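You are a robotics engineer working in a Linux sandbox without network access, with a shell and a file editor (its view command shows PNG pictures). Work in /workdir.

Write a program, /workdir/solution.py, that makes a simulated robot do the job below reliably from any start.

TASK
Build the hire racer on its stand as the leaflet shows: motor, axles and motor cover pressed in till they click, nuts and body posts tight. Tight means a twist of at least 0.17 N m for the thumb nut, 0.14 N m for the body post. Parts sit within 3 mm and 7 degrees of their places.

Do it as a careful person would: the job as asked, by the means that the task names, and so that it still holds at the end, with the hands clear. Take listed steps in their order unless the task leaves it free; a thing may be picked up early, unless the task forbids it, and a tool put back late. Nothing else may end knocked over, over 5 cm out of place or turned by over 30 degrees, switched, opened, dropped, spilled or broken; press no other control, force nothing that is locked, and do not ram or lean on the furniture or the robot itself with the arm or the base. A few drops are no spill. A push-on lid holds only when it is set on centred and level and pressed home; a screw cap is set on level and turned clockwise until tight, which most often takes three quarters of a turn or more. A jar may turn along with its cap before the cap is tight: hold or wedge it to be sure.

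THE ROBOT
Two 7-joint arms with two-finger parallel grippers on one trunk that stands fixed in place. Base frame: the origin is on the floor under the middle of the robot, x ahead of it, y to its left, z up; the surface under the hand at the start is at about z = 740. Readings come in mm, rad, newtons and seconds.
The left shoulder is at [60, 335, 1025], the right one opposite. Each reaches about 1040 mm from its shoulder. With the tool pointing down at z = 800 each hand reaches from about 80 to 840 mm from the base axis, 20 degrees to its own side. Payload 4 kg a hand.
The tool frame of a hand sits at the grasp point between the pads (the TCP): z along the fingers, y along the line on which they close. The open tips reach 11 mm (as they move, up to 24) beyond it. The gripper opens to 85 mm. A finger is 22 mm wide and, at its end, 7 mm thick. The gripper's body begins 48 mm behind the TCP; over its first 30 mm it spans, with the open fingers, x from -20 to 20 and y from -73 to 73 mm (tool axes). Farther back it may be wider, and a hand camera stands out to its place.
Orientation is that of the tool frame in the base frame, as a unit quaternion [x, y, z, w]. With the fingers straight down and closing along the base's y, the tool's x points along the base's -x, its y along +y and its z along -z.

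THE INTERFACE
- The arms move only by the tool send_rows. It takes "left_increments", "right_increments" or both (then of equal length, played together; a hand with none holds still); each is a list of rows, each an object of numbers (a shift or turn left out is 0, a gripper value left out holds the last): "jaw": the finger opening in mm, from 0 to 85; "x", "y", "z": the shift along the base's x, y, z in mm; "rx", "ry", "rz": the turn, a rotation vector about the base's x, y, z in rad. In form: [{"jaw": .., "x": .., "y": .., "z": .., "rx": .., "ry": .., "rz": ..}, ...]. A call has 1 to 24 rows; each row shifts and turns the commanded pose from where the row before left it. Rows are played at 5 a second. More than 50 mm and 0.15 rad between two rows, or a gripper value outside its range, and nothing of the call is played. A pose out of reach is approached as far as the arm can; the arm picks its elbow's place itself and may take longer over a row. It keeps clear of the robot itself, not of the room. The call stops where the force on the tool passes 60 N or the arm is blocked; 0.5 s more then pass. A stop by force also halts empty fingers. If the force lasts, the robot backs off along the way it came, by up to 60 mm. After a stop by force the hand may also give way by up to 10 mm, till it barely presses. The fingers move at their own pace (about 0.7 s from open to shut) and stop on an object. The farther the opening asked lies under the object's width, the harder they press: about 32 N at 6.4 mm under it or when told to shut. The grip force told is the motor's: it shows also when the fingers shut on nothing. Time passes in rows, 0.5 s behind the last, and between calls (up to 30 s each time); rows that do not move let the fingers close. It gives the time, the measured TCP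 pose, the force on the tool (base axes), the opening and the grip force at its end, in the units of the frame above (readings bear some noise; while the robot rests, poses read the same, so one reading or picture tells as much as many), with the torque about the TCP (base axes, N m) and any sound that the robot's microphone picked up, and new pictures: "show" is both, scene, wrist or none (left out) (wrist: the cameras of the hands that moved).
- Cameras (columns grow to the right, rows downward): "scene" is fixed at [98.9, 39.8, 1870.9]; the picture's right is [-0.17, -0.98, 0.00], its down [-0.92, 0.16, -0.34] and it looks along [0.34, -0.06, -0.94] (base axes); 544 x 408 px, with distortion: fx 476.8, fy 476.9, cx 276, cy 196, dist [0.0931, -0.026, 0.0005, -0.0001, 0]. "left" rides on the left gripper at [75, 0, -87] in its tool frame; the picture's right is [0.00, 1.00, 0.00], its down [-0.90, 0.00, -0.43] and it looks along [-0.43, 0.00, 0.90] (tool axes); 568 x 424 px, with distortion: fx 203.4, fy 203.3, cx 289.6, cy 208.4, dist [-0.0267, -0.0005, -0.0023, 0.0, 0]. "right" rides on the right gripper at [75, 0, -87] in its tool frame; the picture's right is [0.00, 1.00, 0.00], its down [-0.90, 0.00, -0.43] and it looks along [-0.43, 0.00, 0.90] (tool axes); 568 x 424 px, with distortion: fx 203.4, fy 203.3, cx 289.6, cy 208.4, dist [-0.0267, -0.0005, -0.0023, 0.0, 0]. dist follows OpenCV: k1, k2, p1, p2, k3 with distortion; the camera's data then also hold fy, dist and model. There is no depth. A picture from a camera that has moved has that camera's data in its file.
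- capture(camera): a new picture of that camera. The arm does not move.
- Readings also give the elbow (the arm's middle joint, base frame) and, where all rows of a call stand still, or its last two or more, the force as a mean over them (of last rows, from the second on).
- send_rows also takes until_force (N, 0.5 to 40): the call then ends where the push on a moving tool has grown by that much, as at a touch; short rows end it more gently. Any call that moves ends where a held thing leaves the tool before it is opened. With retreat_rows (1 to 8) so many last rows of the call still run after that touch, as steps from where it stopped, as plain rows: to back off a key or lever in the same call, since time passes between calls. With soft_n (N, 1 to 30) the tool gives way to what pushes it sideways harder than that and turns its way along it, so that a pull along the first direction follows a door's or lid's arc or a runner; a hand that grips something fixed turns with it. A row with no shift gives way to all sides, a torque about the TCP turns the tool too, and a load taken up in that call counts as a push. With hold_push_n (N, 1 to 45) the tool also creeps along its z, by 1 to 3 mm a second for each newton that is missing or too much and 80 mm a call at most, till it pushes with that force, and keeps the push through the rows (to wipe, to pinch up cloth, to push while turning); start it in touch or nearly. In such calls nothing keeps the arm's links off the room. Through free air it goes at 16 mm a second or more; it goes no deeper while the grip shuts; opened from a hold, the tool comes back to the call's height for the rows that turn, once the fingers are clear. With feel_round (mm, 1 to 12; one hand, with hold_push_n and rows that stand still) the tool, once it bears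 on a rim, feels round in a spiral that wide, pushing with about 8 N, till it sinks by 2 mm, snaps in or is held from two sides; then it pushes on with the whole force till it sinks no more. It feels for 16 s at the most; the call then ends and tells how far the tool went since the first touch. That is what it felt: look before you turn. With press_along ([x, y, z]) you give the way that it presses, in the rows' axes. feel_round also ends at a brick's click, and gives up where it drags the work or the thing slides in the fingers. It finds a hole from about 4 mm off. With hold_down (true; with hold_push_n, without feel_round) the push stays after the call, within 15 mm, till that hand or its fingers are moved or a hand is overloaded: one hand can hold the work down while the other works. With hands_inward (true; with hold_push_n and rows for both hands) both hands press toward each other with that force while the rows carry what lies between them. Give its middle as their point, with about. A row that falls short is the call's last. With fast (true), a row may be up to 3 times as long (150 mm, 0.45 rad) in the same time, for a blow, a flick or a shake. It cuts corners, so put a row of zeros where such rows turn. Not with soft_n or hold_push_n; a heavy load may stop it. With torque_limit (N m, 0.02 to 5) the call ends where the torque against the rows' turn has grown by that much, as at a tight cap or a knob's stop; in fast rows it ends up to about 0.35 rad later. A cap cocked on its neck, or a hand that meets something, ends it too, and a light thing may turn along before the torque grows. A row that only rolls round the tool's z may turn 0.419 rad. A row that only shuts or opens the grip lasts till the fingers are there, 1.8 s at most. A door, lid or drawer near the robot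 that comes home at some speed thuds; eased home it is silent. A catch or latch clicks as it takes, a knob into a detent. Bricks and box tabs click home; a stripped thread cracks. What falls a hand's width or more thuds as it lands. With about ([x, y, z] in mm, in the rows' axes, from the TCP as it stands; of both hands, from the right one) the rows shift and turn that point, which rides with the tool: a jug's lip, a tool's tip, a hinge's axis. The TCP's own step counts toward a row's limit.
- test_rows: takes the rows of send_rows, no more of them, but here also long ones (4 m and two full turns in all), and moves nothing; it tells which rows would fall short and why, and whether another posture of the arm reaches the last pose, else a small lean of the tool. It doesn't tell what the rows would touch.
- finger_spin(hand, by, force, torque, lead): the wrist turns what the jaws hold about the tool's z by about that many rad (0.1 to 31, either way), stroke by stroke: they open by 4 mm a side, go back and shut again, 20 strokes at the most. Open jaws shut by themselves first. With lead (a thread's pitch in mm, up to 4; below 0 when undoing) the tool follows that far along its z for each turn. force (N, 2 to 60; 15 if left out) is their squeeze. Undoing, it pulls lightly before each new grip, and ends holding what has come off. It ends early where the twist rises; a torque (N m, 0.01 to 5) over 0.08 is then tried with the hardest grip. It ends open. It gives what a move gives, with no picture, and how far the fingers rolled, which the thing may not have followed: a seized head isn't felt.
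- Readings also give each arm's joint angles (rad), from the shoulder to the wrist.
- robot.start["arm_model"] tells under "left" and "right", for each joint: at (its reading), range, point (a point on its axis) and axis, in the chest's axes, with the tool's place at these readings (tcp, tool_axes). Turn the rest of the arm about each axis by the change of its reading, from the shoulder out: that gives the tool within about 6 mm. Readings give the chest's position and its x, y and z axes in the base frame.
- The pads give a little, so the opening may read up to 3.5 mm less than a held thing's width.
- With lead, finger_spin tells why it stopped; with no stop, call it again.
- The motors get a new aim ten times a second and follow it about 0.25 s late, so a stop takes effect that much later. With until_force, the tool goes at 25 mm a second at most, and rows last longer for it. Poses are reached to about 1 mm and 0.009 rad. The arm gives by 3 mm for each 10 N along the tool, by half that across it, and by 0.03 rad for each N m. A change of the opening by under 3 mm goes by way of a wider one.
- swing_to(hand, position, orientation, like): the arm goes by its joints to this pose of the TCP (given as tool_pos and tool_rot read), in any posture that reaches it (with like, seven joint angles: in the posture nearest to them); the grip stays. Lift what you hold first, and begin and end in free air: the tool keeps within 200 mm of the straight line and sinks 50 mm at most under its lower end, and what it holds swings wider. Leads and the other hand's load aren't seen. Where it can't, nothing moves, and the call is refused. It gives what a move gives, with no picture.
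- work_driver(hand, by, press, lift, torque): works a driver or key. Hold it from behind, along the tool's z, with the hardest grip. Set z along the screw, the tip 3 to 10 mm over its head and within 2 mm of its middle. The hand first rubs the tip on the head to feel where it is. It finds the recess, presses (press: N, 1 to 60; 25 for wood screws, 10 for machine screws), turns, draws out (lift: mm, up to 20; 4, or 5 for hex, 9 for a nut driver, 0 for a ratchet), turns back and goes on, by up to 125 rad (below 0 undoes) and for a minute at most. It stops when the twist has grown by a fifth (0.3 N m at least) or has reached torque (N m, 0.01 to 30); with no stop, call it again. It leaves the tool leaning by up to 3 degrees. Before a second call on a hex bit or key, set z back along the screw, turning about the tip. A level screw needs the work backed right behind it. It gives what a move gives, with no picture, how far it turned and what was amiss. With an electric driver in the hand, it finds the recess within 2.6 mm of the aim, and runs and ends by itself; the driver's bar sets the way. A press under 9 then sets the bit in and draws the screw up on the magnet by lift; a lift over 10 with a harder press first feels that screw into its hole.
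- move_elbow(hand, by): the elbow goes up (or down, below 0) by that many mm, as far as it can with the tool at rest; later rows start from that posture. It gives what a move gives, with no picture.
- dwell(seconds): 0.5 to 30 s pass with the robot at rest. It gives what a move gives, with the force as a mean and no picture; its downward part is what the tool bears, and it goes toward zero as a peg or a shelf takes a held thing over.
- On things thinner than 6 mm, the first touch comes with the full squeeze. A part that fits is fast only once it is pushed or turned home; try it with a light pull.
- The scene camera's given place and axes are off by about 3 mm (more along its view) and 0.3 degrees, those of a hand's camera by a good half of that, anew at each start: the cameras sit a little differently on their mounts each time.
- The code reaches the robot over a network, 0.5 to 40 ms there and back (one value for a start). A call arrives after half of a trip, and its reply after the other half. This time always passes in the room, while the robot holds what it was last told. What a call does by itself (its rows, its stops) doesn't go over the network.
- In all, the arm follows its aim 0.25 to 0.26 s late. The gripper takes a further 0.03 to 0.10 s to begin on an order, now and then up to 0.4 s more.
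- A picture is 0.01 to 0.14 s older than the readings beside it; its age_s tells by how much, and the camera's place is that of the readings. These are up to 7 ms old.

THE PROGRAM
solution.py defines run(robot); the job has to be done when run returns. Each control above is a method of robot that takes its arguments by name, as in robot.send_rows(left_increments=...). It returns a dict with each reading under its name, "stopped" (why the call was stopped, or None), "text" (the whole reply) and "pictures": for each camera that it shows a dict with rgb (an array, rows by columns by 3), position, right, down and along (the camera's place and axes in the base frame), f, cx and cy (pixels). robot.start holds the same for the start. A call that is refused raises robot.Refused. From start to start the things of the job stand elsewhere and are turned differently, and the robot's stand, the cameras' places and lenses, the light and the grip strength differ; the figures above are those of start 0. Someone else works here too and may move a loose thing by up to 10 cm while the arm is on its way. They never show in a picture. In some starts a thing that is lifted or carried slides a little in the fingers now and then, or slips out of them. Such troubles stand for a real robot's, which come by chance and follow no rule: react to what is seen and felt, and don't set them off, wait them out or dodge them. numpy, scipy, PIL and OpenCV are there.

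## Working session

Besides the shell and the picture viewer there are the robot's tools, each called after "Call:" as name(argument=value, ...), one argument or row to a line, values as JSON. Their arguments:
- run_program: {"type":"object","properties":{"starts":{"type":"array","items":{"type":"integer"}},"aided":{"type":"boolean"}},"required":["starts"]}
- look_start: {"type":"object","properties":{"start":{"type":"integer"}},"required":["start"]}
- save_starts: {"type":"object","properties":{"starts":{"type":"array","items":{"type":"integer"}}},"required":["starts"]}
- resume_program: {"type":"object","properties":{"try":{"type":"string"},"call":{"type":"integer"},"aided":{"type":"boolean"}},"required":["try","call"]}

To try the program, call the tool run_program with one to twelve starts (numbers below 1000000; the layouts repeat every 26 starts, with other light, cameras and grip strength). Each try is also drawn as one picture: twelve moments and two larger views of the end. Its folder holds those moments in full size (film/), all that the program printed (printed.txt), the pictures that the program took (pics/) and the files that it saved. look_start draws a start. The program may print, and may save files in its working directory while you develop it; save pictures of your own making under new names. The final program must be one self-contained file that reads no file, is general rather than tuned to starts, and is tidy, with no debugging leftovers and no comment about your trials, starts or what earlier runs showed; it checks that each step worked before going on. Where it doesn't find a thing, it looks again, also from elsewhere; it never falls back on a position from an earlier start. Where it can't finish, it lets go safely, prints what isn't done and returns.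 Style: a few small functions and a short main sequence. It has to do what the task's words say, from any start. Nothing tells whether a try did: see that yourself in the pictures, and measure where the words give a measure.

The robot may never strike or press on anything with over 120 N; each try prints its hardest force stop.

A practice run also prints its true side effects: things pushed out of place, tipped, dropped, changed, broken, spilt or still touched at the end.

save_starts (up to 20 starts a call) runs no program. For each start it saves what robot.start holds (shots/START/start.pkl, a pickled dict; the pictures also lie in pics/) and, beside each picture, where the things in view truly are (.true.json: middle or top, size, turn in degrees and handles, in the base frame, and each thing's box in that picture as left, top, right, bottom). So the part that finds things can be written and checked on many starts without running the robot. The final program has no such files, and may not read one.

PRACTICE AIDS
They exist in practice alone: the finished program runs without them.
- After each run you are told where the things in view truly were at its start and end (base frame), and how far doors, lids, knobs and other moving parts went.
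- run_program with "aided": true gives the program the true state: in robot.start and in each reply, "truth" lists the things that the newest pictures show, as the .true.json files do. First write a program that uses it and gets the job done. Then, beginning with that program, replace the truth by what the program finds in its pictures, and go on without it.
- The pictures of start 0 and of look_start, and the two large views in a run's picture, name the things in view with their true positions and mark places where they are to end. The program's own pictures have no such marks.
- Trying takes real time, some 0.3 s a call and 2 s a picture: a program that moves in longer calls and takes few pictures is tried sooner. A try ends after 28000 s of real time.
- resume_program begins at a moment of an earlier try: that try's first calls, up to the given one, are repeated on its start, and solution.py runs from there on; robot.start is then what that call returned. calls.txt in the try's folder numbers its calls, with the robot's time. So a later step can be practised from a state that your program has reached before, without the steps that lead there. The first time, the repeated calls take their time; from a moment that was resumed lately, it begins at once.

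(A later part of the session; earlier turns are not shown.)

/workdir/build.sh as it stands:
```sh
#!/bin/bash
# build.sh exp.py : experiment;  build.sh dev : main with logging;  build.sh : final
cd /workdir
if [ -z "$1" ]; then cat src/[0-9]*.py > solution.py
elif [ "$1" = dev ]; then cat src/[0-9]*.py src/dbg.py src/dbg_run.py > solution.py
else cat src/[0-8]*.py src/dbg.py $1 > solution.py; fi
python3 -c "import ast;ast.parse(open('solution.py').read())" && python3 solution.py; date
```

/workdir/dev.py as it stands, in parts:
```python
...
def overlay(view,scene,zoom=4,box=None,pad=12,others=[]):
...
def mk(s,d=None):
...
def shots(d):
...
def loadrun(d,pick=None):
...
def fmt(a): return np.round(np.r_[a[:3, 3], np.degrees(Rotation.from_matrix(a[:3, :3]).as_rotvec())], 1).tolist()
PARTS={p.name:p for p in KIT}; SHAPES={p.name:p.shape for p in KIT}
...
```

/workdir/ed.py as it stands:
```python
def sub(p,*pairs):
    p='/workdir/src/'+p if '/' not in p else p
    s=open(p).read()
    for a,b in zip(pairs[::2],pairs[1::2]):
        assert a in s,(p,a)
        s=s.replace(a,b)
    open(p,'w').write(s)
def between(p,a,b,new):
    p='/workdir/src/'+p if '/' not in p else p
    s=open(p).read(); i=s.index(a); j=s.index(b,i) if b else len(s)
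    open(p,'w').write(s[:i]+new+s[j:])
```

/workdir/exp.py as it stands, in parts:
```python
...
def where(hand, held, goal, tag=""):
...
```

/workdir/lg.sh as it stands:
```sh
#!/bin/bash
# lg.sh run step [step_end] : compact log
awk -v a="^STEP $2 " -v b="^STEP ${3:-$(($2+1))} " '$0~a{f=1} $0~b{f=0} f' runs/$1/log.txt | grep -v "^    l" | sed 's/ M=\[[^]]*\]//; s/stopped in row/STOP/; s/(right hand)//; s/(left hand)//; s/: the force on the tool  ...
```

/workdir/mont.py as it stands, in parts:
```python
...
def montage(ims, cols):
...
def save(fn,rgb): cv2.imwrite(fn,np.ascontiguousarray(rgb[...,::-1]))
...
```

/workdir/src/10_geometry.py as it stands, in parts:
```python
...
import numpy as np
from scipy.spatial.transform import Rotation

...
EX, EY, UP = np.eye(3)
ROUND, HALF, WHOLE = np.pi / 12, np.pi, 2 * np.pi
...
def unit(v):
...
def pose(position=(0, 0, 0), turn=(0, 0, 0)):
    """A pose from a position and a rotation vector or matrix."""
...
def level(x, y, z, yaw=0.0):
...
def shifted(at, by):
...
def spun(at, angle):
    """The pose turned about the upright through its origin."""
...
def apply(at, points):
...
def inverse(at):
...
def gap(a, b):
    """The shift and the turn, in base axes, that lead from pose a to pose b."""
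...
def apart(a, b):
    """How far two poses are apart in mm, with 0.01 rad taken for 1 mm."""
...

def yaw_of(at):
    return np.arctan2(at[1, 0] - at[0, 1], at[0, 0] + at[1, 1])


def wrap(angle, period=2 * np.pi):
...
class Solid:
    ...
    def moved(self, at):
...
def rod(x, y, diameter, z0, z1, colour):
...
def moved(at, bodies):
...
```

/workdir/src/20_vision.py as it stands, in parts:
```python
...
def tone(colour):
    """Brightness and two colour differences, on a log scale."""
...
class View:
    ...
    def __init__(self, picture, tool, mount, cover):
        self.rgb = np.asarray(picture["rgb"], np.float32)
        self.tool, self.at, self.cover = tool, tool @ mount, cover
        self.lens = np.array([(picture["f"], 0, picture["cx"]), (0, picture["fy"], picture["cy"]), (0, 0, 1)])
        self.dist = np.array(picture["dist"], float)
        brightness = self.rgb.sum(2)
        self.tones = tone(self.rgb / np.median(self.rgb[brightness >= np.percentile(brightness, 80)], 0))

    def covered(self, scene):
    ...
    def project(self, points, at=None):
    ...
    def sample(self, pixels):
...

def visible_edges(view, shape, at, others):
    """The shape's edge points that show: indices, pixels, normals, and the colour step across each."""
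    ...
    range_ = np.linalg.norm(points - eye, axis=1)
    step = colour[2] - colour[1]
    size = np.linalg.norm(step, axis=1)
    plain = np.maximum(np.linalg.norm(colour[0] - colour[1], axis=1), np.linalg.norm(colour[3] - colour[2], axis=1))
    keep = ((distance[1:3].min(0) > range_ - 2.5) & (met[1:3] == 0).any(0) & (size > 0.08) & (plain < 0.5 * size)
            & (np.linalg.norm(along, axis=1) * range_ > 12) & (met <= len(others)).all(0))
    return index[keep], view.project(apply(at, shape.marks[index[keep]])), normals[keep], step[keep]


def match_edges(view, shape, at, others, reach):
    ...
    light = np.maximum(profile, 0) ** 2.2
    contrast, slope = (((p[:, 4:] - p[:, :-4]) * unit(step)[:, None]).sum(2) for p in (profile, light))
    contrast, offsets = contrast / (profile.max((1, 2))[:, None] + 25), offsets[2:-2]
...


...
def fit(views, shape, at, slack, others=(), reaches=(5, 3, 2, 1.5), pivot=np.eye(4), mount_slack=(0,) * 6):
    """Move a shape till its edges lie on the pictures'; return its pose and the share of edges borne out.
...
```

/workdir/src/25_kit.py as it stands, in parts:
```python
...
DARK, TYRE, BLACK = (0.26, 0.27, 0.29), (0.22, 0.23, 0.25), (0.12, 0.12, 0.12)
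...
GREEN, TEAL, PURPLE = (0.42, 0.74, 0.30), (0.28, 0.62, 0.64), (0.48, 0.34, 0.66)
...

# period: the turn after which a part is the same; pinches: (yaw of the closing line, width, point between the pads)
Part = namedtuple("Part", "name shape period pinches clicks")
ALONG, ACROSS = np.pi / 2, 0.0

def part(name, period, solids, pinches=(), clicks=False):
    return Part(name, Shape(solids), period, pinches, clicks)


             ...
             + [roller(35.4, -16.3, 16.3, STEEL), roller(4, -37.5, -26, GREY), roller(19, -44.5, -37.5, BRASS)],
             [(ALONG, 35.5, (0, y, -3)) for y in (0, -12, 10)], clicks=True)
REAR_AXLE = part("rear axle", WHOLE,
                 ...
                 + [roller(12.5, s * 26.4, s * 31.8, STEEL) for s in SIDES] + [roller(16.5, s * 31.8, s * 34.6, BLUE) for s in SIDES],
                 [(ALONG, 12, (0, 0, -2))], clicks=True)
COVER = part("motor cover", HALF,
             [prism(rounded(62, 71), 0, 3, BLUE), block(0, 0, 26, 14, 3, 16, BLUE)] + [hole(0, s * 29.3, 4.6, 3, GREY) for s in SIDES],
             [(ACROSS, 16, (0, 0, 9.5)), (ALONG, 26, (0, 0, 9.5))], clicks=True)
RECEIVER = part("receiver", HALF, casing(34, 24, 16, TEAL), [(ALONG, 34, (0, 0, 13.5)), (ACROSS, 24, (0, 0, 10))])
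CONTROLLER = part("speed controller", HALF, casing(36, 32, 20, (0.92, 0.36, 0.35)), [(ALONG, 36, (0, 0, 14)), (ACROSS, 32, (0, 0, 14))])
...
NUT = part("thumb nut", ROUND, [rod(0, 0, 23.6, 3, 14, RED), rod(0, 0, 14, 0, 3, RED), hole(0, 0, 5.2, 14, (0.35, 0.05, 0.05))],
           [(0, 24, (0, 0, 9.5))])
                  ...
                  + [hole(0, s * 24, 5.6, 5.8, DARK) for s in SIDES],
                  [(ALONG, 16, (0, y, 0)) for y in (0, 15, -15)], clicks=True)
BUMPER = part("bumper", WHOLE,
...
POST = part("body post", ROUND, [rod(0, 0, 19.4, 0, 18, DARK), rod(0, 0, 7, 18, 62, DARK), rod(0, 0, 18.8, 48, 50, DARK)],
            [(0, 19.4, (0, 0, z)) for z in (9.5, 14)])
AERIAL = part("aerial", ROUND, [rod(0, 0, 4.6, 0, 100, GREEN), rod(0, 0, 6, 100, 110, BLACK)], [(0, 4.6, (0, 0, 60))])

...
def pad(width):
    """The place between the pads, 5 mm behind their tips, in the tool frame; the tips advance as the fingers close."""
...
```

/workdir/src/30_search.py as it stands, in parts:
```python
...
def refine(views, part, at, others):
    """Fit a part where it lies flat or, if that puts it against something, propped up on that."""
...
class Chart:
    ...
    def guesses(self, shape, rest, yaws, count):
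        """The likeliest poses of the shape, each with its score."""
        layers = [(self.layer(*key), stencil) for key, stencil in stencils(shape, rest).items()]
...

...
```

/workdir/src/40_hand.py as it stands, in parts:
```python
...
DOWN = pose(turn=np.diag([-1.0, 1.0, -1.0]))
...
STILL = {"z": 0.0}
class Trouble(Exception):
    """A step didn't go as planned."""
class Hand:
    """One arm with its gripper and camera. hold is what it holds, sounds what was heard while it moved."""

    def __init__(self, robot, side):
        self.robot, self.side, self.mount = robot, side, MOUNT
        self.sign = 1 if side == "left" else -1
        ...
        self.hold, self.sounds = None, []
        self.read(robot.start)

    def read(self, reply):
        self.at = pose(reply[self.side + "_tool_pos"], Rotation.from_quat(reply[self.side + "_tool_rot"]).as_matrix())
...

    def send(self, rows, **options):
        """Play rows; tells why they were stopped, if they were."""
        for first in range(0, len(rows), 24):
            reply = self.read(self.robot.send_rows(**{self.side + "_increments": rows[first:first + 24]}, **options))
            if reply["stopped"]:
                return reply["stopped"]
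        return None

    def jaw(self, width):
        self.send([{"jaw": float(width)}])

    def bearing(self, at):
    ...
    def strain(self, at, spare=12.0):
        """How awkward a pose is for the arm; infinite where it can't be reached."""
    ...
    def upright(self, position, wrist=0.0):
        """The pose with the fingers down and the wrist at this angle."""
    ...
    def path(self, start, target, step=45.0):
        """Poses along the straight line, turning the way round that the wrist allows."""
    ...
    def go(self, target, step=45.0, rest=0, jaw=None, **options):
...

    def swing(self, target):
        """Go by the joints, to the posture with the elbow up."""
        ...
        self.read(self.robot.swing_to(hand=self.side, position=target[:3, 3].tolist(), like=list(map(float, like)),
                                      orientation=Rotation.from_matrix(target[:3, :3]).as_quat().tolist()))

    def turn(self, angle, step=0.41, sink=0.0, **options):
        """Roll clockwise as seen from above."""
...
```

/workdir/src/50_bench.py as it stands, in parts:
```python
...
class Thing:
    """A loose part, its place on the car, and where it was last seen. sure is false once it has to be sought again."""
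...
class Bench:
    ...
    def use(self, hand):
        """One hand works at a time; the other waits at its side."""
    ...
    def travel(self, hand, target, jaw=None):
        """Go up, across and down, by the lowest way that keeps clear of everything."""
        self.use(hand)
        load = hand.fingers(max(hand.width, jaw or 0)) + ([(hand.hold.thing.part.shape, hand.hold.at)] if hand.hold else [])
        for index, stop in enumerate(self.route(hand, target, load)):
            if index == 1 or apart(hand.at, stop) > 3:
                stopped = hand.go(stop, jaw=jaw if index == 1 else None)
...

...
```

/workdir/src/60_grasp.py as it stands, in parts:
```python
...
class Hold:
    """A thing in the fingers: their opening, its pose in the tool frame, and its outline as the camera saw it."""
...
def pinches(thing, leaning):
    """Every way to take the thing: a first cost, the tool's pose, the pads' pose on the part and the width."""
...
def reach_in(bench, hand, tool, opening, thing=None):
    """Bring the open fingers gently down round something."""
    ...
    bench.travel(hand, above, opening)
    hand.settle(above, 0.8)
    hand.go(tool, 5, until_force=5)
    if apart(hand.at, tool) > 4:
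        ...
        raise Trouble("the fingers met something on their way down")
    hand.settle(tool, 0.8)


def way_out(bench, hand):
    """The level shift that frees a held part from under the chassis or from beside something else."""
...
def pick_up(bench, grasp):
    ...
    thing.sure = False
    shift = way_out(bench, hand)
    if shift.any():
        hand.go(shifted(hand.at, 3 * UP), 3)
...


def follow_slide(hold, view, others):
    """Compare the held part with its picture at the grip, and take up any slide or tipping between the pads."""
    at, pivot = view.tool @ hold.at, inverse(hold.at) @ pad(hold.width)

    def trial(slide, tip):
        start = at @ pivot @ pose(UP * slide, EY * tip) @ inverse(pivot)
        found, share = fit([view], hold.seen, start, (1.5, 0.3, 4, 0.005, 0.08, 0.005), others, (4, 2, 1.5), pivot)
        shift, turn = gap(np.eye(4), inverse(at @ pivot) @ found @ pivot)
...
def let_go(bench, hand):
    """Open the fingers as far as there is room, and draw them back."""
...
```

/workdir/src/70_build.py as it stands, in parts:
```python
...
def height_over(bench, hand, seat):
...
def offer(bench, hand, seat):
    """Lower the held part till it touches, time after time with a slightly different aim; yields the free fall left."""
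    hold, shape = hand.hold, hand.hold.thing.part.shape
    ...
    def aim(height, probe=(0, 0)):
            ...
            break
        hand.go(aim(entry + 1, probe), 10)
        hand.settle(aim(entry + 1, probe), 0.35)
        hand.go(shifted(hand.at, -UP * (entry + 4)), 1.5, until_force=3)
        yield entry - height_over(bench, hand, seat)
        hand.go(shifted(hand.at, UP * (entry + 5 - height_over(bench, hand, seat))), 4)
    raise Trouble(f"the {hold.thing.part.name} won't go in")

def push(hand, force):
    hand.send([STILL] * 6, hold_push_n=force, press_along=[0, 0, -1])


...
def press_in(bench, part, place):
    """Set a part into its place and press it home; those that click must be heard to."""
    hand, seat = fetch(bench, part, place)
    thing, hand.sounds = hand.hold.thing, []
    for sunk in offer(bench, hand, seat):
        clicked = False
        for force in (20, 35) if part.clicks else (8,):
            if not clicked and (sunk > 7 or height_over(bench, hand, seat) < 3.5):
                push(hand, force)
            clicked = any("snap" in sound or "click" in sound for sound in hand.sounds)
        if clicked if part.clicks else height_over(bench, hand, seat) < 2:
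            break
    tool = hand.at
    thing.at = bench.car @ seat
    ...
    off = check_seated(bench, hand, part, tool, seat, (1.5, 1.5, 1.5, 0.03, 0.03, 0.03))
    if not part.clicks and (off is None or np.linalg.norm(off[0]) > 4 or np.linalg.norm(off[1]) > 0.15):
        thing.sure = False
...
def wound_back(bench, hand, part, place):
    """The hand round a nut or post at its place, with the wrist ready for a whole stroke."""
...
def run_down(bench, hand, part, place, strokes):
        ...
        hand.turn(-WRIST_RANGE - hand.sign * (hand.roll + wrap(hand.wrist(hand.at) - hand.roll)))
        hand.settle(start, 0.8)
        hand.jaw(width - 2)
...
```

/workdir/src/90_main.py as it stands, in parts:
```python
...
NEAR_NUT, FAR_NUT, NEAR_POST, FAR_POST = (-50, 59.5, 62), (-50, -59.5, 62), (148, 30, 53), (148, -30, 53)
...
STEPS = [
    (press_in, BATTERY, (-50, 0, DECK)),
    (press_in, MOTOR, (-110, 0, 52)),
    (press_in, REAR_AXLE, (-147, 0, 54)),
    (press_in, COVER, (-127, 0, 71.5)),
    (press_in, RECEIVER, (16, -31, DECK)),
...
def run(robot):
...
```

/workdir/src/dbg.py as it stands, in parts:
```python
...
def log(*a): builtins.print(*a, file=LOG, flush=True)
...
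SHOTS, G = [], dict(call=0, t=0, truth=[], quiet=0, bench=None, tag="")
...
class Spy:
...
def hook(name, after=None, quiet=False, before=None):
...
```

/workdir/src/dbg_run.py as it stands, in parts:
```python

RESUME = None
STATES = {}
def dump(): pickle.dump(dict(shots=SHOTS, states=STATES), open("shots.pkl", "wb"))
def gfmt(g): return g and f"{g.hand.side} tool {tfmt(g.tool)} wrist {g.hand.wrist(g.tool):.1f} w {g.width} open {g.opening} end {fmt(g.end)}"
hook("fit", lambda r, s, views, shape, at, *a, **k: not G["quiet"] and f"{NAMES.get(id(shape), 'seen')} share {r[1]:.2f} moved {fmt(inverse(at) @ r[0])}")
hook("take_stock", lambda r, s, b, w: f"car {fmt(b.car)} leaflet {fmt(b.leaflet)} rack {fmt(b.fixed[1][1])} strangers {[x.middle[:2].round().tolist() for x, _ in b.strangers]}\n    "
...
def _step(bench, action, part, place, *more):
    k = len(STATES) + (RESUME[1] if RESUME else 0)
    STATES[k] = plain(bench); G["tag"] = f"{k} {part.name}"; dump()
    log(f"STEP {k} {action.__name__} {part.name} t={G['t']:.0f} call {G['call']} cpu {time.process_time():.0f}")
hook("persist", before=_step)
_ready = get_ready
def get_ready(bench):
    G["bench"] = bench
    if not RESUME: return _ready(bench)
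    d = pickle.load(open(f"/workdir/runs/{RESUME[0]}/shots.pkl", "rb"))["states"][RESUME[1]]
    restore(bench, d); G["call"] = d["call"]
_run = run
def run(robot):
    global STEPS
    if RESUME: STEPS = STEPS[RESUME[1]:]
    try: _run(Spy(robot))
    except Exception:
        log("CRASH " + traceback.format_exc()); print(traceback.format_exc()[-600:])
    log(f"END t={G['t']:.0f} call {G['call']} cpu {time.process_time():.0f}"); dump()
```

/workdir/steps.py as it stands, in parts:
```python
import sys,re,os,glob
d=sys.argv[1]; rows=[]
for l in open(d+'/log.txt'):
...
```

View /workdir/v/a.png

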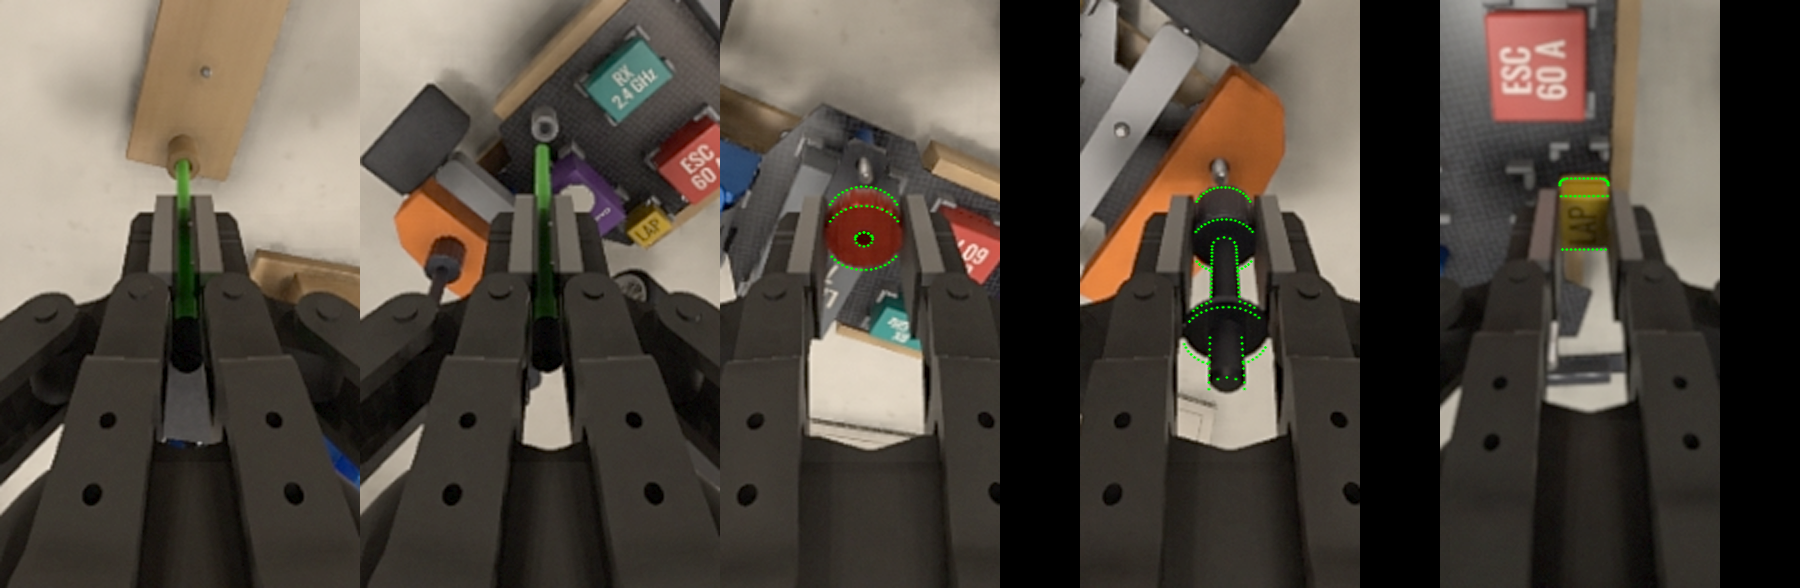

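```bash
cd /workdir && ./lg.sh 016_start2 5 | grep -n "fit\|confirm\|seek" | head -14; cat > t2.py <<'E'
from pl import *
D=shots('runs/016_start2'); S=D['shots']
V=[mk(s) for s in S if 308<s['call']<322]
print([v.s['call'] for v in V]); V=V[-2:]
ims=[]
for at in(level(570.2,109,740,np.radians(96)),level(570.2,109,740,np.radians(6))):
    a,sh=refine(V,CONTROLLER,at,[]); print(fmt(a),sh)
    ims+=[overlay(v,[(CONTROLLER.shape,a)],zoom=330,pad=25) for v in V]
save('v/a.png',montage(ims,4))
E
python3 t2.py
```

```text
7:fit: speed controller share 0.37 moved [3.2 -0.5 0.0 0.0 0.0 -0.5]
8:fit: speed controller share 0.77 moved [-2.6 -1.1 0.0 0.0 0.0 -0.2]
9:confirm: True speed controller [598.4 182.1 740.0 0.0 0.0 93.5] err=[0.4 0.1 -0.4] yaw 0.5 truetilt 0
28:seek: speed controller [570.2 109.0 740.0 0.0 0.0 96.1] err=[0.2 0.0 -0.4] yaw 0.1 truetilt 0
33:fit: speed controller share 0.57 moved [-0.7 -0.2 0.0 0.0 0.0 -0.0]
34:fit: speed controller share 0.64 moved [1.8 2.6 0.0 0.0 0.0 -0.1]
35:confirm: True speed controller [568.6 106.2 740.0 -0.0 -0.0 -174.0] err=[-1.4 -2.8 -0.4] yaw -90.0 truetilt 0
60:seek: speed controller [570.3 106.9 740.0 0.0 0.0 95.0] err=[0.3 0.9 -0.4] yaw -1.0 truetilt 0
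65:fit: speed controller share 0.60 moved [-0.4 -0.2 0.0 0.0 0.0 0.7]
66:fit: speed controller share 0.51 moved [1.8 2.4 0.0 0.0 0.0 0.6]
67:confirm: True speed controller [570.5 106.5 740.0 0.0 0.0 95.8] err=[0.5 0.5 -0.4] yaw -0.2 truetilt 0
86:fit: seen share 0.39 moved [-0.1 0.0 0.0 0.0 -0.0 0.0]
87:fit: seen share 0.37 moved [-0.1 -0.3 1.6 0.6 -0.0 0.0]
88:fit: seen share 0.52 moved [-0.1 -0.7 2.3 -2.9 0.0 -0.0]
[310, 313]
[570.4 108.4 740.0 0.0 0.0 96.1] 0.5701357466063348
[568.6 106.2 740.0 0.0 0.0 6.0] 0.6303317535545023
```

View /workdir/v/a.png

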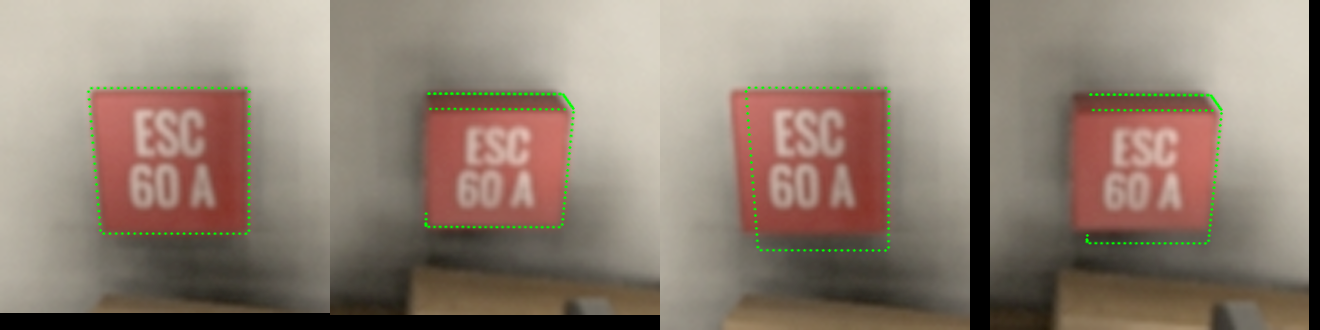

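```bash
cd /workdir && cat > reg.py <<'E'
# regression on close views: python3 reg.py run...
from pl import *
import dev
R={}
for d in sys.argv[1:]:
    D=shots('runs/'+d); S=D['shots']; L=open(f'runs/{d}/log.txt').read().split('\n'); looks=[]
    for l in L:
        if l.startswith('    look'): looks.append(int(l.split()[1]))
        if l.startswith('  confirm') and 'True' in l:
            name=l.split('True ')[1].split(' [')[0]; part=PARTS[name]; V=[mk(S[k]) for k in looks[-2:]]
            T=[t for k in looks[-2:] for t in (S[k]['truth']['things'] if isinstance(S[k]['truth'],dict) else S[k]['truth'])]
            xy=np.array(l.split(' [')[1].split()[:2],float)
            c=true_poses(globals(),T,name)
            if not c: continue
            tp=min(c,key=lambda a:np.linalg.norm(a[:2,3]-xy))
            res=[refine(V,part,spun(shifted(tp,(1.5,-1,0)),t),[]) for t in np.arange(0,part.period,HALF/2)]
            e=(res[0][0]-tp)[:2,3]
            R.setdefault(name,[]).append((np.linalg.norm(e),res[0][1],max([r[1] for r in res[1:]]+[0])))
for n,r in R.items(): print(n[:9],' '.join(f"{a:.1f}/{100*b:.0f}/{100*c:.0f}" for a,b,c in r),end=' | ')
print('\nrms',np.sqrt(np.mean([a*a for r in R.values() for a,_,_ in r])))
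E
export OMP_NUM_THREADS=1; python3 reg.py 016_start2; cp src/20_vision.py v/20_old.py; python3 - <<'E'
from ed import *
sub('20_vision.py','''        self.rgb = np.asarray(picture["rgb"], np.float32)
''','''        rgb = np.asarray(picture["rgb"], np.float32)
        white = np.median(rgb[rgb.sum(2) >= np.percentile(rgb.sum(2), 80)], 0)
        self.rgb, self.tones = rgb * (white.mean() / white), tone(rgb / white)
''','''        brightness = self.rgb.sum(2)
        self.tones = tone(self.rgb / np.median(self.rgb[brightness >= np.percentile(brightness, 80)], 0))
''','',
'''def visible_edges(view''','''def telling_step(a, b):
    """The direction in colour that tells b from a. Where their hues differ, shade on the greyer one is left out."""
    grey = unit(np.where((a.std(1) / a.mean(1) < b.std(1) / b.mean(1))[:, None], a, b))
    shade = ((b - a) * grey).sum(1, keepdims=True) * grey
    hue = np.linalg.norm(b - a - shade, axis=1, keepdims=True)
    return unit(b - a - shade * np.clip((hue - 0.08) / 0.1, 0, 0.85))


def visible_edges(view''',
'''    step = colour[2] - colour[1]
    size = np.linalg.norm(step, axis=1)
''','''    size = np.linalg.norm(colour[2] - colour[1], axis=1)
''',
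"normals[keep], step[keep]","normals[keep], telling_step(*colour[1:3, keep])","* unit(step)[:, None]","* step[:, None]")
E
python3 reg.py 016_start2
```

```text
battery 0.2/79/4 | motor 0.7/67/56 | rear axle 0.4/73/65 | motor cov 0.7/91/38 | receiver 0.2/67/42 | speed con 0.5/77/50 0.8/57/65 0.7/62/51 0.2/75/55 | transpond 1.0/60/44 | servo 0.7/80/43 | battery b 0.2/86/8 | thumb nut 0.8/93/0 0.5/93/0 | front axl 0.1/72/6 | bumper 0.3/70/24 | body post 0.2/73/0 0.5/74/0 | aerial 3.0/93/0 | 
rms 0.8685358438490576
battery 0.2/79/4 | motor 0.7/70/56 | rear axle 0.5/72/63 | motor cov 0.5/84/39 | receiver 0.4/75/39 | speed con 0.2/79/42 1.0/83/42 0.8/76/43 0.3/79/45 | transpond 0.2/75/36 | servo 0.5/73/37 | battery b 0.2/86/8 | thumb nut 0.5/100/0 0.4/95/0 | front axl 0.1/72/6 | bumper 0.7/86/24 | body post 0.2/74/0 0.5/74/0 | aerial 3.0/94/0 | 
rms 0.8356167976026254
```

```bash
cd /workdir && cat > t2.py <<'E'
from pl import *
def green_ends(view,at):
    z=np.arange(-40,150,.25); face=2.3*unit(view.tool[:3,0])
    px=view.project(apply(at,np.c_[0*z,0*z,z])+face)
    r,g,b=sum(view.sample(px[None]+(k,0))[0] for k in(-.7,0,.7)).T/3
    return z,px,g-np.maximum(r,b),g
D=shots('runs/016_start2'); S=D['shots']
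held=S[123]['held'][1]
V=[mk(S[122]),mk(S[123])]+loadrun('runs/014_start0',[26,27])[0]
h14=pad(4.6)@pose((0,0,75))@DOWN
for v,h in zip(V,(held,held,h14,h14)):
    z,px,gr,g=green_ends(v,v.tool@h)
    for a,b in((-8,24),(92,110)): 
        i=(z>=a)&(z<=b)&(z%(2 if a<0 else 1)==0); print(a,gr[i].round().astype(int),g[i][[0,-1]].round(),px[i][[0,-1],1].round())
# grip check
print()
L=open('runs/016_start2/log.txt').read().split('\n')
for k,s in enumerate(S[:-1]):
    if s['held'] is None and S[k+1]['held'] and s['width']<60 and abs(s['width']-S[k+1]['width'])<1.5:
        v=mk(s); n,h=S[k+1]['held']; at=v.tool@h; piv=inverse(h)
        f,sh=fit([v],SHAPES[n],at,(3,.3,0,0,0,0),[],(5,3,2,1.5),piv)
        print(n[:8],(inverse(v.tool)@f-h)[:2,3].round(1),round(sh,2),end='; ')
E
python3 t2.py; grep -m1 finger_spin runs/016_start2/log.txt | cut -c180-600
```

```text
-8 [-17 -17 -17 -18 -18 -18 -18 -18 -17 -16 -16  -9   5  25  40  46  49] [46. 89.] [198. 214.]
92 [12 12 13 15 17 13  2  0 -1 -1  1  1 -1 -1 -1  0 -1  0  0] [14.  1.] [279. 312.]
-8 [-5 -6 -4  5 14 31 47 54 56 57 58 58 59 59 58 58 58] [ 55. 107.] [198. 214.]
92 [ 9  8  9  8  9  7  1  0  0 -1 -1 -1 -1  0  0  0 -1  0  0] [11.  1.] [279. 312.]
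-8 [-16 -16 -17 -17 -18 -18 -17 -16 -14 -10  -3   9  21  32  40  45  48] [49. 99.] [193. 206.]
92 [14 15 13 13 10  4  1  0  1  0  0  0 -1  0  0  0 -1  0 -1] [16. 23.] [258. 282.]
-8 [-6 -2  7 18 27 34 39 43 45 46 48 48 49 49 49 48 48] [89. 94.] [193. 206.]
92 [ 6  6  5  5  3  1  0 -1 -1 -1 -1 -1  0 -1  0  0 -2 -1 -1] [ 7. 11.] [258. 282.]

battery [ 0.5 -0.1] 0.65; motor [ 0.6 -0. ] 0.7; rear axl [ 0.5 -0.2] 0.64; motor co [-0.4 -0. ] 0.91; receiver [0.4 0. ] 0.68; speed co [1.4 0.1] 0.46; speed co [1.5 0. ] 0.32; transpon [ 0.2 -0. ] 0.98; servo [-1.4  0. ] 0.38; battery  [0.4 0.1] 0.66; thumb nu [0.5 0. ] 0.64; thumb nu [0.3 0. ] 0.71; front ax [0.1 0.2] 0.67; bumper [-0.   0.2] 0.83; body pos [ 1.2 -0. ] 0.65; body pos [ 0.6 -0.2] 0.67; aerial [ 2.6 -0. ] 0.42; 54 fingers rolled: 0.192 | strokes: 2 | stopped: the twist at the wrist rose to the torque asked for
```

```bash
cd /workdir && python3 - <<'E'
from ed import *
sub('10_geometry.py','''def yaw_of(at):''','''def towards(a, b, share):
    shift, turn = gap(a, b)
    return pose(a[:3, 3] + shift * share, pose(turn=turn * share)[:3, :3] @ a[:3, :3])


def yaw_of(at):''')
sub('25_kit.py','''# period: the turn after which a part is the same; pinches: (yaw of the closing line, width, point between the pads)
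Part = namedtuple("Part", "name shape period pinches clicks")''','''# period: the turn after which a part is the same; pinches: (yaw of the closing line, width, point between the pads);
# catch: for a part that clicks, the height over its seat below which it lies in the mouth of its catch
Part = namedtuple("Part", "name shape period pinches catch")''',
"pinches=(), clicks=False):","pinches=(), catch=None):","period, pinches, clicks)","period, pinches, catch)",
"(0, -12, 10)], clicks=True)","(0, -12, 10)], catch=24)","(0, 0, -2))], clicks=True)","(0, 0, -2))], catch=22.2)",
"(ALONG, 26, (0, 0, 9.5))], clicks=True)","(ALONG, 26, (0, 0, 9.5))], catch=4.5)","(0, 15, -15)], clicks=True)","(0, 15, -15)], catch=10)",
"rod(0, 0, 4.6, 0, 100, GREEN), rod(0, 0, 6, 100, 110, BLACK)","rod(0, 0, 4.6, 0, 98, GREEN), rod(0, 0, 6, 98, 110, BLACK)")
sub('40_hand.py','''        self.read(robot.start)
''','''        self.read(robot.start)
        self.mean, self.count = self.at, 0
''','''    """One arm with its gripper and camera. hold is what it holds, sounds what was heard while it moved."""''',
'''    """One arm with its gripper and camera. hold is what it holds, sounds what was heard while it moved.

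    Each move lands a little off its aim, by chance; mean is the pose with that averaged out over count short moves.
    """''')
between('40_hand.py','    def send(','    def jaw(','''    def send(self, rows, **options):
        """Play rows; tells why they were stopped, if they were."""
        was, stopped = self.at, None
        for first in range(0, len(rows), 24):
            stopped = stopped or self.read(
                self.robot.send_rows(**{self.side + "_increments": rows[first:first + 24]}, **options))["stopped"]
        if options or apart(was, self.at) > 1.5:
            self.mean, self.count = self.at, 0
        return stopped

''')
between('40_hand.py','    def go(','    def swing(','''    def go(self, target, step=45.0, jaw=None, **options):
        poses, count = self.path(self.mean, target, step), self.count
        rows = [dict(zip(("x", "y", "z", "rx", "ry", "rz"), map(float, np.concatenate(gap(a, b))))) for a, b in zip(poses, poses[1:])]
        if jaw is not None:
            rows[0]["jaw"] = float(jaw)
        stopped = self.send(rows, **options)
        self.count = min(3, count + 1) if apart(poses[0], target) < 55 and apart(self.at, target) < 2.5 and not stopped else 1
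        self.mean = towards(target, self.at, 1 / self.count)
        return stopped

    def settle(self, target, within=0.6):
        for _ in range(3):
            if apart(self.mean, target) > within:
                self.go(target)

''')
sub('40_hand.py','''Rotation.from_matrix(target[:3, :3]).as_quat().tolist()))
''','''Rotation.from_matrix(target[:3, :3]).as_quat().tolist()))
        self.mean, self.count = self.at, 0
''')
sub('60_grasp.py','''    hand.settle(above, 0.8)
''','''    hand.settle(above, 1.5)
''','''    hand.settle(tool, 0.8)
''','''    hand.settle(tool)
''','''    shift = way_out(bench, hand)
    if shift.any():''','''    shift = np.zeros(3) if thing.part is AERIAL else way_out(bench, hand)
    if shift.any():''',
'''    at, pivot = view.tool @ hold.at, inverse(hold.at) @ pad(hold.width)

    def trial''','''    at, pivot = view.tool @ hold.at, inverse(hold.at) @ pad(hold.width)
    if hold.thing.part is AERIAL:
        return follow_aerial(hold, view, pivot)

    def trial''',
'''def follow_slide(''','''def follow_aerial(hold, view, pivot):
    """The aerial's sides show no slide, so go by where its green begins and ends."""
    def near_side(at, heights):
        return view.project(apply(view.tool @ at, np.outer(heights, UP)) + 2.3 * view.tool[:3, 0])

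    def slid(step):
        return hold.at @ pivot @ pose(UP * step[0] * 10, EY * step[1] * 0.2) @ inverse(pivot)

    pixels = near_side(hold.at, np.arange(-60, 125, 0.25))
    red, green, blue = cv2.blur(view.sample(pixels + np.outer((-0.7, 0, 0.7), (1, 0))[:, None]).mean(0), (1, 5)).T
    surplus = green - np.maximum(red, blue)
    nearby = maximum_filter1d(surplus * (surplus > 0.3 * (green + 5)), 49)
    rows = pixels[(nearby > 0) & (surplus > nearby / 2), 1]
    if not len(rows):
        raise Trouble("the aerial doesn't show in the fingers")

    def residuals(step):
        return near_side(slid(step), (0.5, 97))[:, 1] - rows[[0, -1]]

    if (np.abs(residuals((0, 0))) > (1.5, 4)).any():
        found = least_squares(residuals, (0, 0)).x
        if np.abs(found).max() > 1.8:
            raise Trouble("the aerial has shifted in the fingers")
        hold.at = slid(found)


def follow_slide(''')
sub('10_geometry.py','from scipy.spatial','from scipy.ndimage import maximum_filter1d\nfrom scipy.optimize import least_squares\nfrom scipy.spatial')
sub('70_build.py','''each with''','''each with''') if 0 else None
sub('70_build.py','''slightly different aim; yields the free fall left."""''','''slightly different aim; yields its height over the seat."""''',
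'''        hand.go(aim(entry + 1, probe), 10)
        hand.settle(aim(entry + 1, probe), 0.35)
        hand.go(shifted(hand.at, -UP * (entry + 4)), 1.5, until_force=3)
        yield entry - height_over(bench, hand, seat)
        hand.go(shifted(hand.at, UP * (entry + 5 - height_over(bench, hand, seat))), 4)''','''        for height in (entry + 5, entry + 1):
            hand.go(aim(height, probe), 10)
        hand.go(aim(-3, probe), 1.5, until_force=3)
        yield height_over(bench, hand, seat)
        hand.go(shifted(hand.at, UP * (entry + 18 - height_over(bench, hand, seat))), 5)''',
'''    for sunk in offer(bench, hand, seat):
        clicked = False
        for force in (20, 35) if part.clicks else (8,):
            if not clicked and (sunk > 7 or height_over(bench, hand, seat) < 3.5):
                push(hand, force)
            clicked = any("snap" in sound or "click" in sound for sound in hand.sounds)
        if clicked if part.clicks else height_over(bench, hand, seat) < 2:
            break
''','''    for height in offer(bench, hand, seat):
        if height < (part.catch or 4.5) and pushed_home(hand, part):
            break
''','''    if not part.clicks and (off is None or np.linalg.norm(off[0]) > 4 or np.linalg.norm(off[1]) > 0.15):''',
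'''    if not part.catch and (off is None or max(np.hypot(*off[0][:2]), off[0][2], 25 * np.linalg.norm(off[1])) > 3.3):''',
'''def push(hand, force):
    hand.send([STILL] * 6, hold_push_n=force, press_along=[0, 0, -1])
''','''def pushed_home(hand, part):
    """Push the held part down; one that has a catch must be heard to click."""
    for force in (20, 35) if part.catch else (6,):
        hand.send([STILL] * 6, hold_push_n=force, press_along=[0, 0, -1])
        if not part.catch or any("snap" in sound or "click" in sound for sound in hand.sounds):
            return True
    return False
''','''    """Set a part into its place and press it home; those that click must be heard to."""''','''    """Set a part into its place and press it home."""''',
"hand.settle(start, 0.8)","hand.settle(start, 1.2)")
E
cat > t2.py <<'E'
from pl import *
D=shots('runs/016_start2'); S=D['shots']
held=S[123]['held'][1]; v=mk(S[123]); t=Thing(AERIAL)
for sl,tip in((0,0),(3,0),(0,.05),(-5,-.2),(0,.2)):
    piv=inverse(held)@pad(4.6)
    h=Hold(t,4.6,held@piv@pose(UP*sl,EY*tip)@inverse(piv),None); follow_slide(h,v,[]); print(fmt(inverse(piv)@inverse(held)@h.at@piv),(h.at-held)[:3,3])
E
python3 t2.py; for s in 16 17 19; do ./lg.sh 016_start2 $s | grep -i "height\|spin\|seated\|tl:" | cut -c1-170; done
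```

```text
[-0.0 -0.0 -0.0 -0.0 -0.0 -0.0] [ 0. -0.  0.]
[-0.0 -0.0 -0.5 0.0 -0.4 -0.0] [-0.45 -0.   -0.47]
[-0.0 -0.0 -0.6 0.0 -0.3 -0.0] [-0.35  0.   -0.58]
[-1.0 -0.0 0.7 -0.0 0.2 -0.0] [-0.83 -0.    0.66]
[-0.0 0.0 -0.6 -0.0 -0.4 0.0] [-0.41 -0.   -0.57]
height_over: 3.9
914 t=1191 r 13r [0 0 0.0 -3.6] {push: 4 tl: 0.1} -> [441.2 198.4 824.7 73.6 0.3] F=[0.6 1.1 4.4] w=19.2 g=39.2 
height_over: 2.9
919 t=1205 r 14r [0 0 -0.7 -5.6] {tl: 0.08} -> [441.2 197.9 822.3 73.9 0.1] F=[-1.1 -0.1 0.4] w=19.7 g=6.1 
928 t=1223 r 14r [0 0 -0.7 -5.6] {tl: 0.08} -> [441.2 198.0 821.9 73.8 0.2] F=[0.1 0.2 0.4] w=19.7 g=8.2 
941 t=1249 r 14r [0 0 -0.7 -5.6] {tl: 0.08} -> [441.1 199.0 822.5 73.5 0.4] F=[0.5 3.2 0.1] w=19.5 g=10.1 
945 t=1260 r 14r [0 0 -0.7 -5.6] {tl: 0.08} -> [441.0 198.1 822.4 -121.2 0.4] F=[0.4 -1.0 0.0] w=19.6 g=11.7 STOP 8 : the torque grew by the amount asked; the commanded p
946 t=1271 r finger_spin [0 0 0 0] {by: 4 force: 15 torque: 0.19 lead: 0.8} -> [440.8 197.9 822.4 -134.4 0.2] F=[-0.3 -0.6 0.0] w=30.4 g=0.1 fingers rolled: 0.017 | strok
check_seated: [-0.1, -0.1, -0.4, 0.0, 0.0, 0.0] seat err=[-0.0 0.3 0.0] yaw 0.0 truetilt 0
1022 t=1390 l 14r [0 0 -0.7 -5.6] {tl: 0.08} -> [500.8 198.2 822.5 1.6 0.3] F=[-1.5 -1.2 0.5] w=19.8 g=10.4 
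1027 t=1401 l 14r [0 0 -0.7 -5.6] {tl: 0.08} -> [499.1 198.4 821.9 129.9 0.4] F=[-0.9 0.6 0.6] w=19.6 g=11.1 STOP 10 : the torque grew by the amount asked; the commanded 
1031 t=1414 l finger_spin [0 0 0 0] {by: 4 force: 15 torque: 0.19 lead: 0.8} -> [499.9 197.7 822.0 118.4 0.2] F=[0.2 0.6 0.3] w=29.4 g=0.2 fingers rolled: 0.035 | strokes
check_seated: [-0.1, 0.1, -2.7, 0.0, 0.0, 0.0] seat err=[0.1 1.1 0.0] yaw 0.0 truetilt 0
```

```bash
cd /workdir && python3 - <<'E'
from ed import *
sub('50_bench.py','''        self.use(hand)
        load =''','''        self.use(hand)
        if apart(hand.at, target) < 6 and jaw is None:
            return hand.settle(target)
        load =''')
sub('dbg_run.py','RESUME = None\n','RESUME = None\nSTOP_AT = 0\nTORQUE_TEST = True\nclass Stop(Exception): pass\n',
'''    log(f"STEP {k}''','''    if k == STOP_AT: raise Stop
    log(f"STEP {k}''','''    except Exception:
''','''    except Stop: pass
    except Exception:
''','''    try: _run(Spy(robot))
''','''    try:
        _run(Spy(robot))
        if TORQUE_TEST and not G["bench"].things: torque_test(G["bench"])
''','''_run = run
''','''def torque_test(bench):
    for part, place, t in ((NUT, NEAR_NUT, .18), (NUT, FAR_NUT, .18), (POST, NEAR_POST, .15), (POST, FAR_POST, .15)):
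        hand = min(bench.hands, key=lambda hand: hand.strain(wound_back(bench, hand, part, place)) + (hand is not bench.hand))
        start = wound_back(bench, hand, part, place)
        reach_in(bench, hand, hand.upright(start[:3, 3], 0), part.pinches[0][1] + 12)
        hand.jaw(0); a = yaw_of(hand.at @ DOWN)
        stopped = hand.turn(.5, .02, torque_limit=t)
        log(f"TORQUE {part.name} {place} turned {wrap(a - yaw_of(hand.at @ DOWN)):.2f} {stopped}")
        let_go(bench, hand)
    bench.travel(bench.hand, bench.hand.home)
_run = run
''','''    if RESUME: STEPS = STEPS[RESUME[1]:]
''','','''    k = len(STATES) + (RESUME[1] if RESUME else 0)
''','''    k = len(STATES) + (RESUME[1] if RESUME else 0)
''','''hook("persist", before=_step)
''','''hook("persist", before=_step)
_persist, COUNT = persist, itertools.count()
def persist(*a):
    if not RESUME or next(COUNT) >= RESUME[1]: _persist(*a)
''','    global STEPS\n','')
E
./build.sh dev
```

```text
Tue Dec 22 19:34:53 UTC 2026
```

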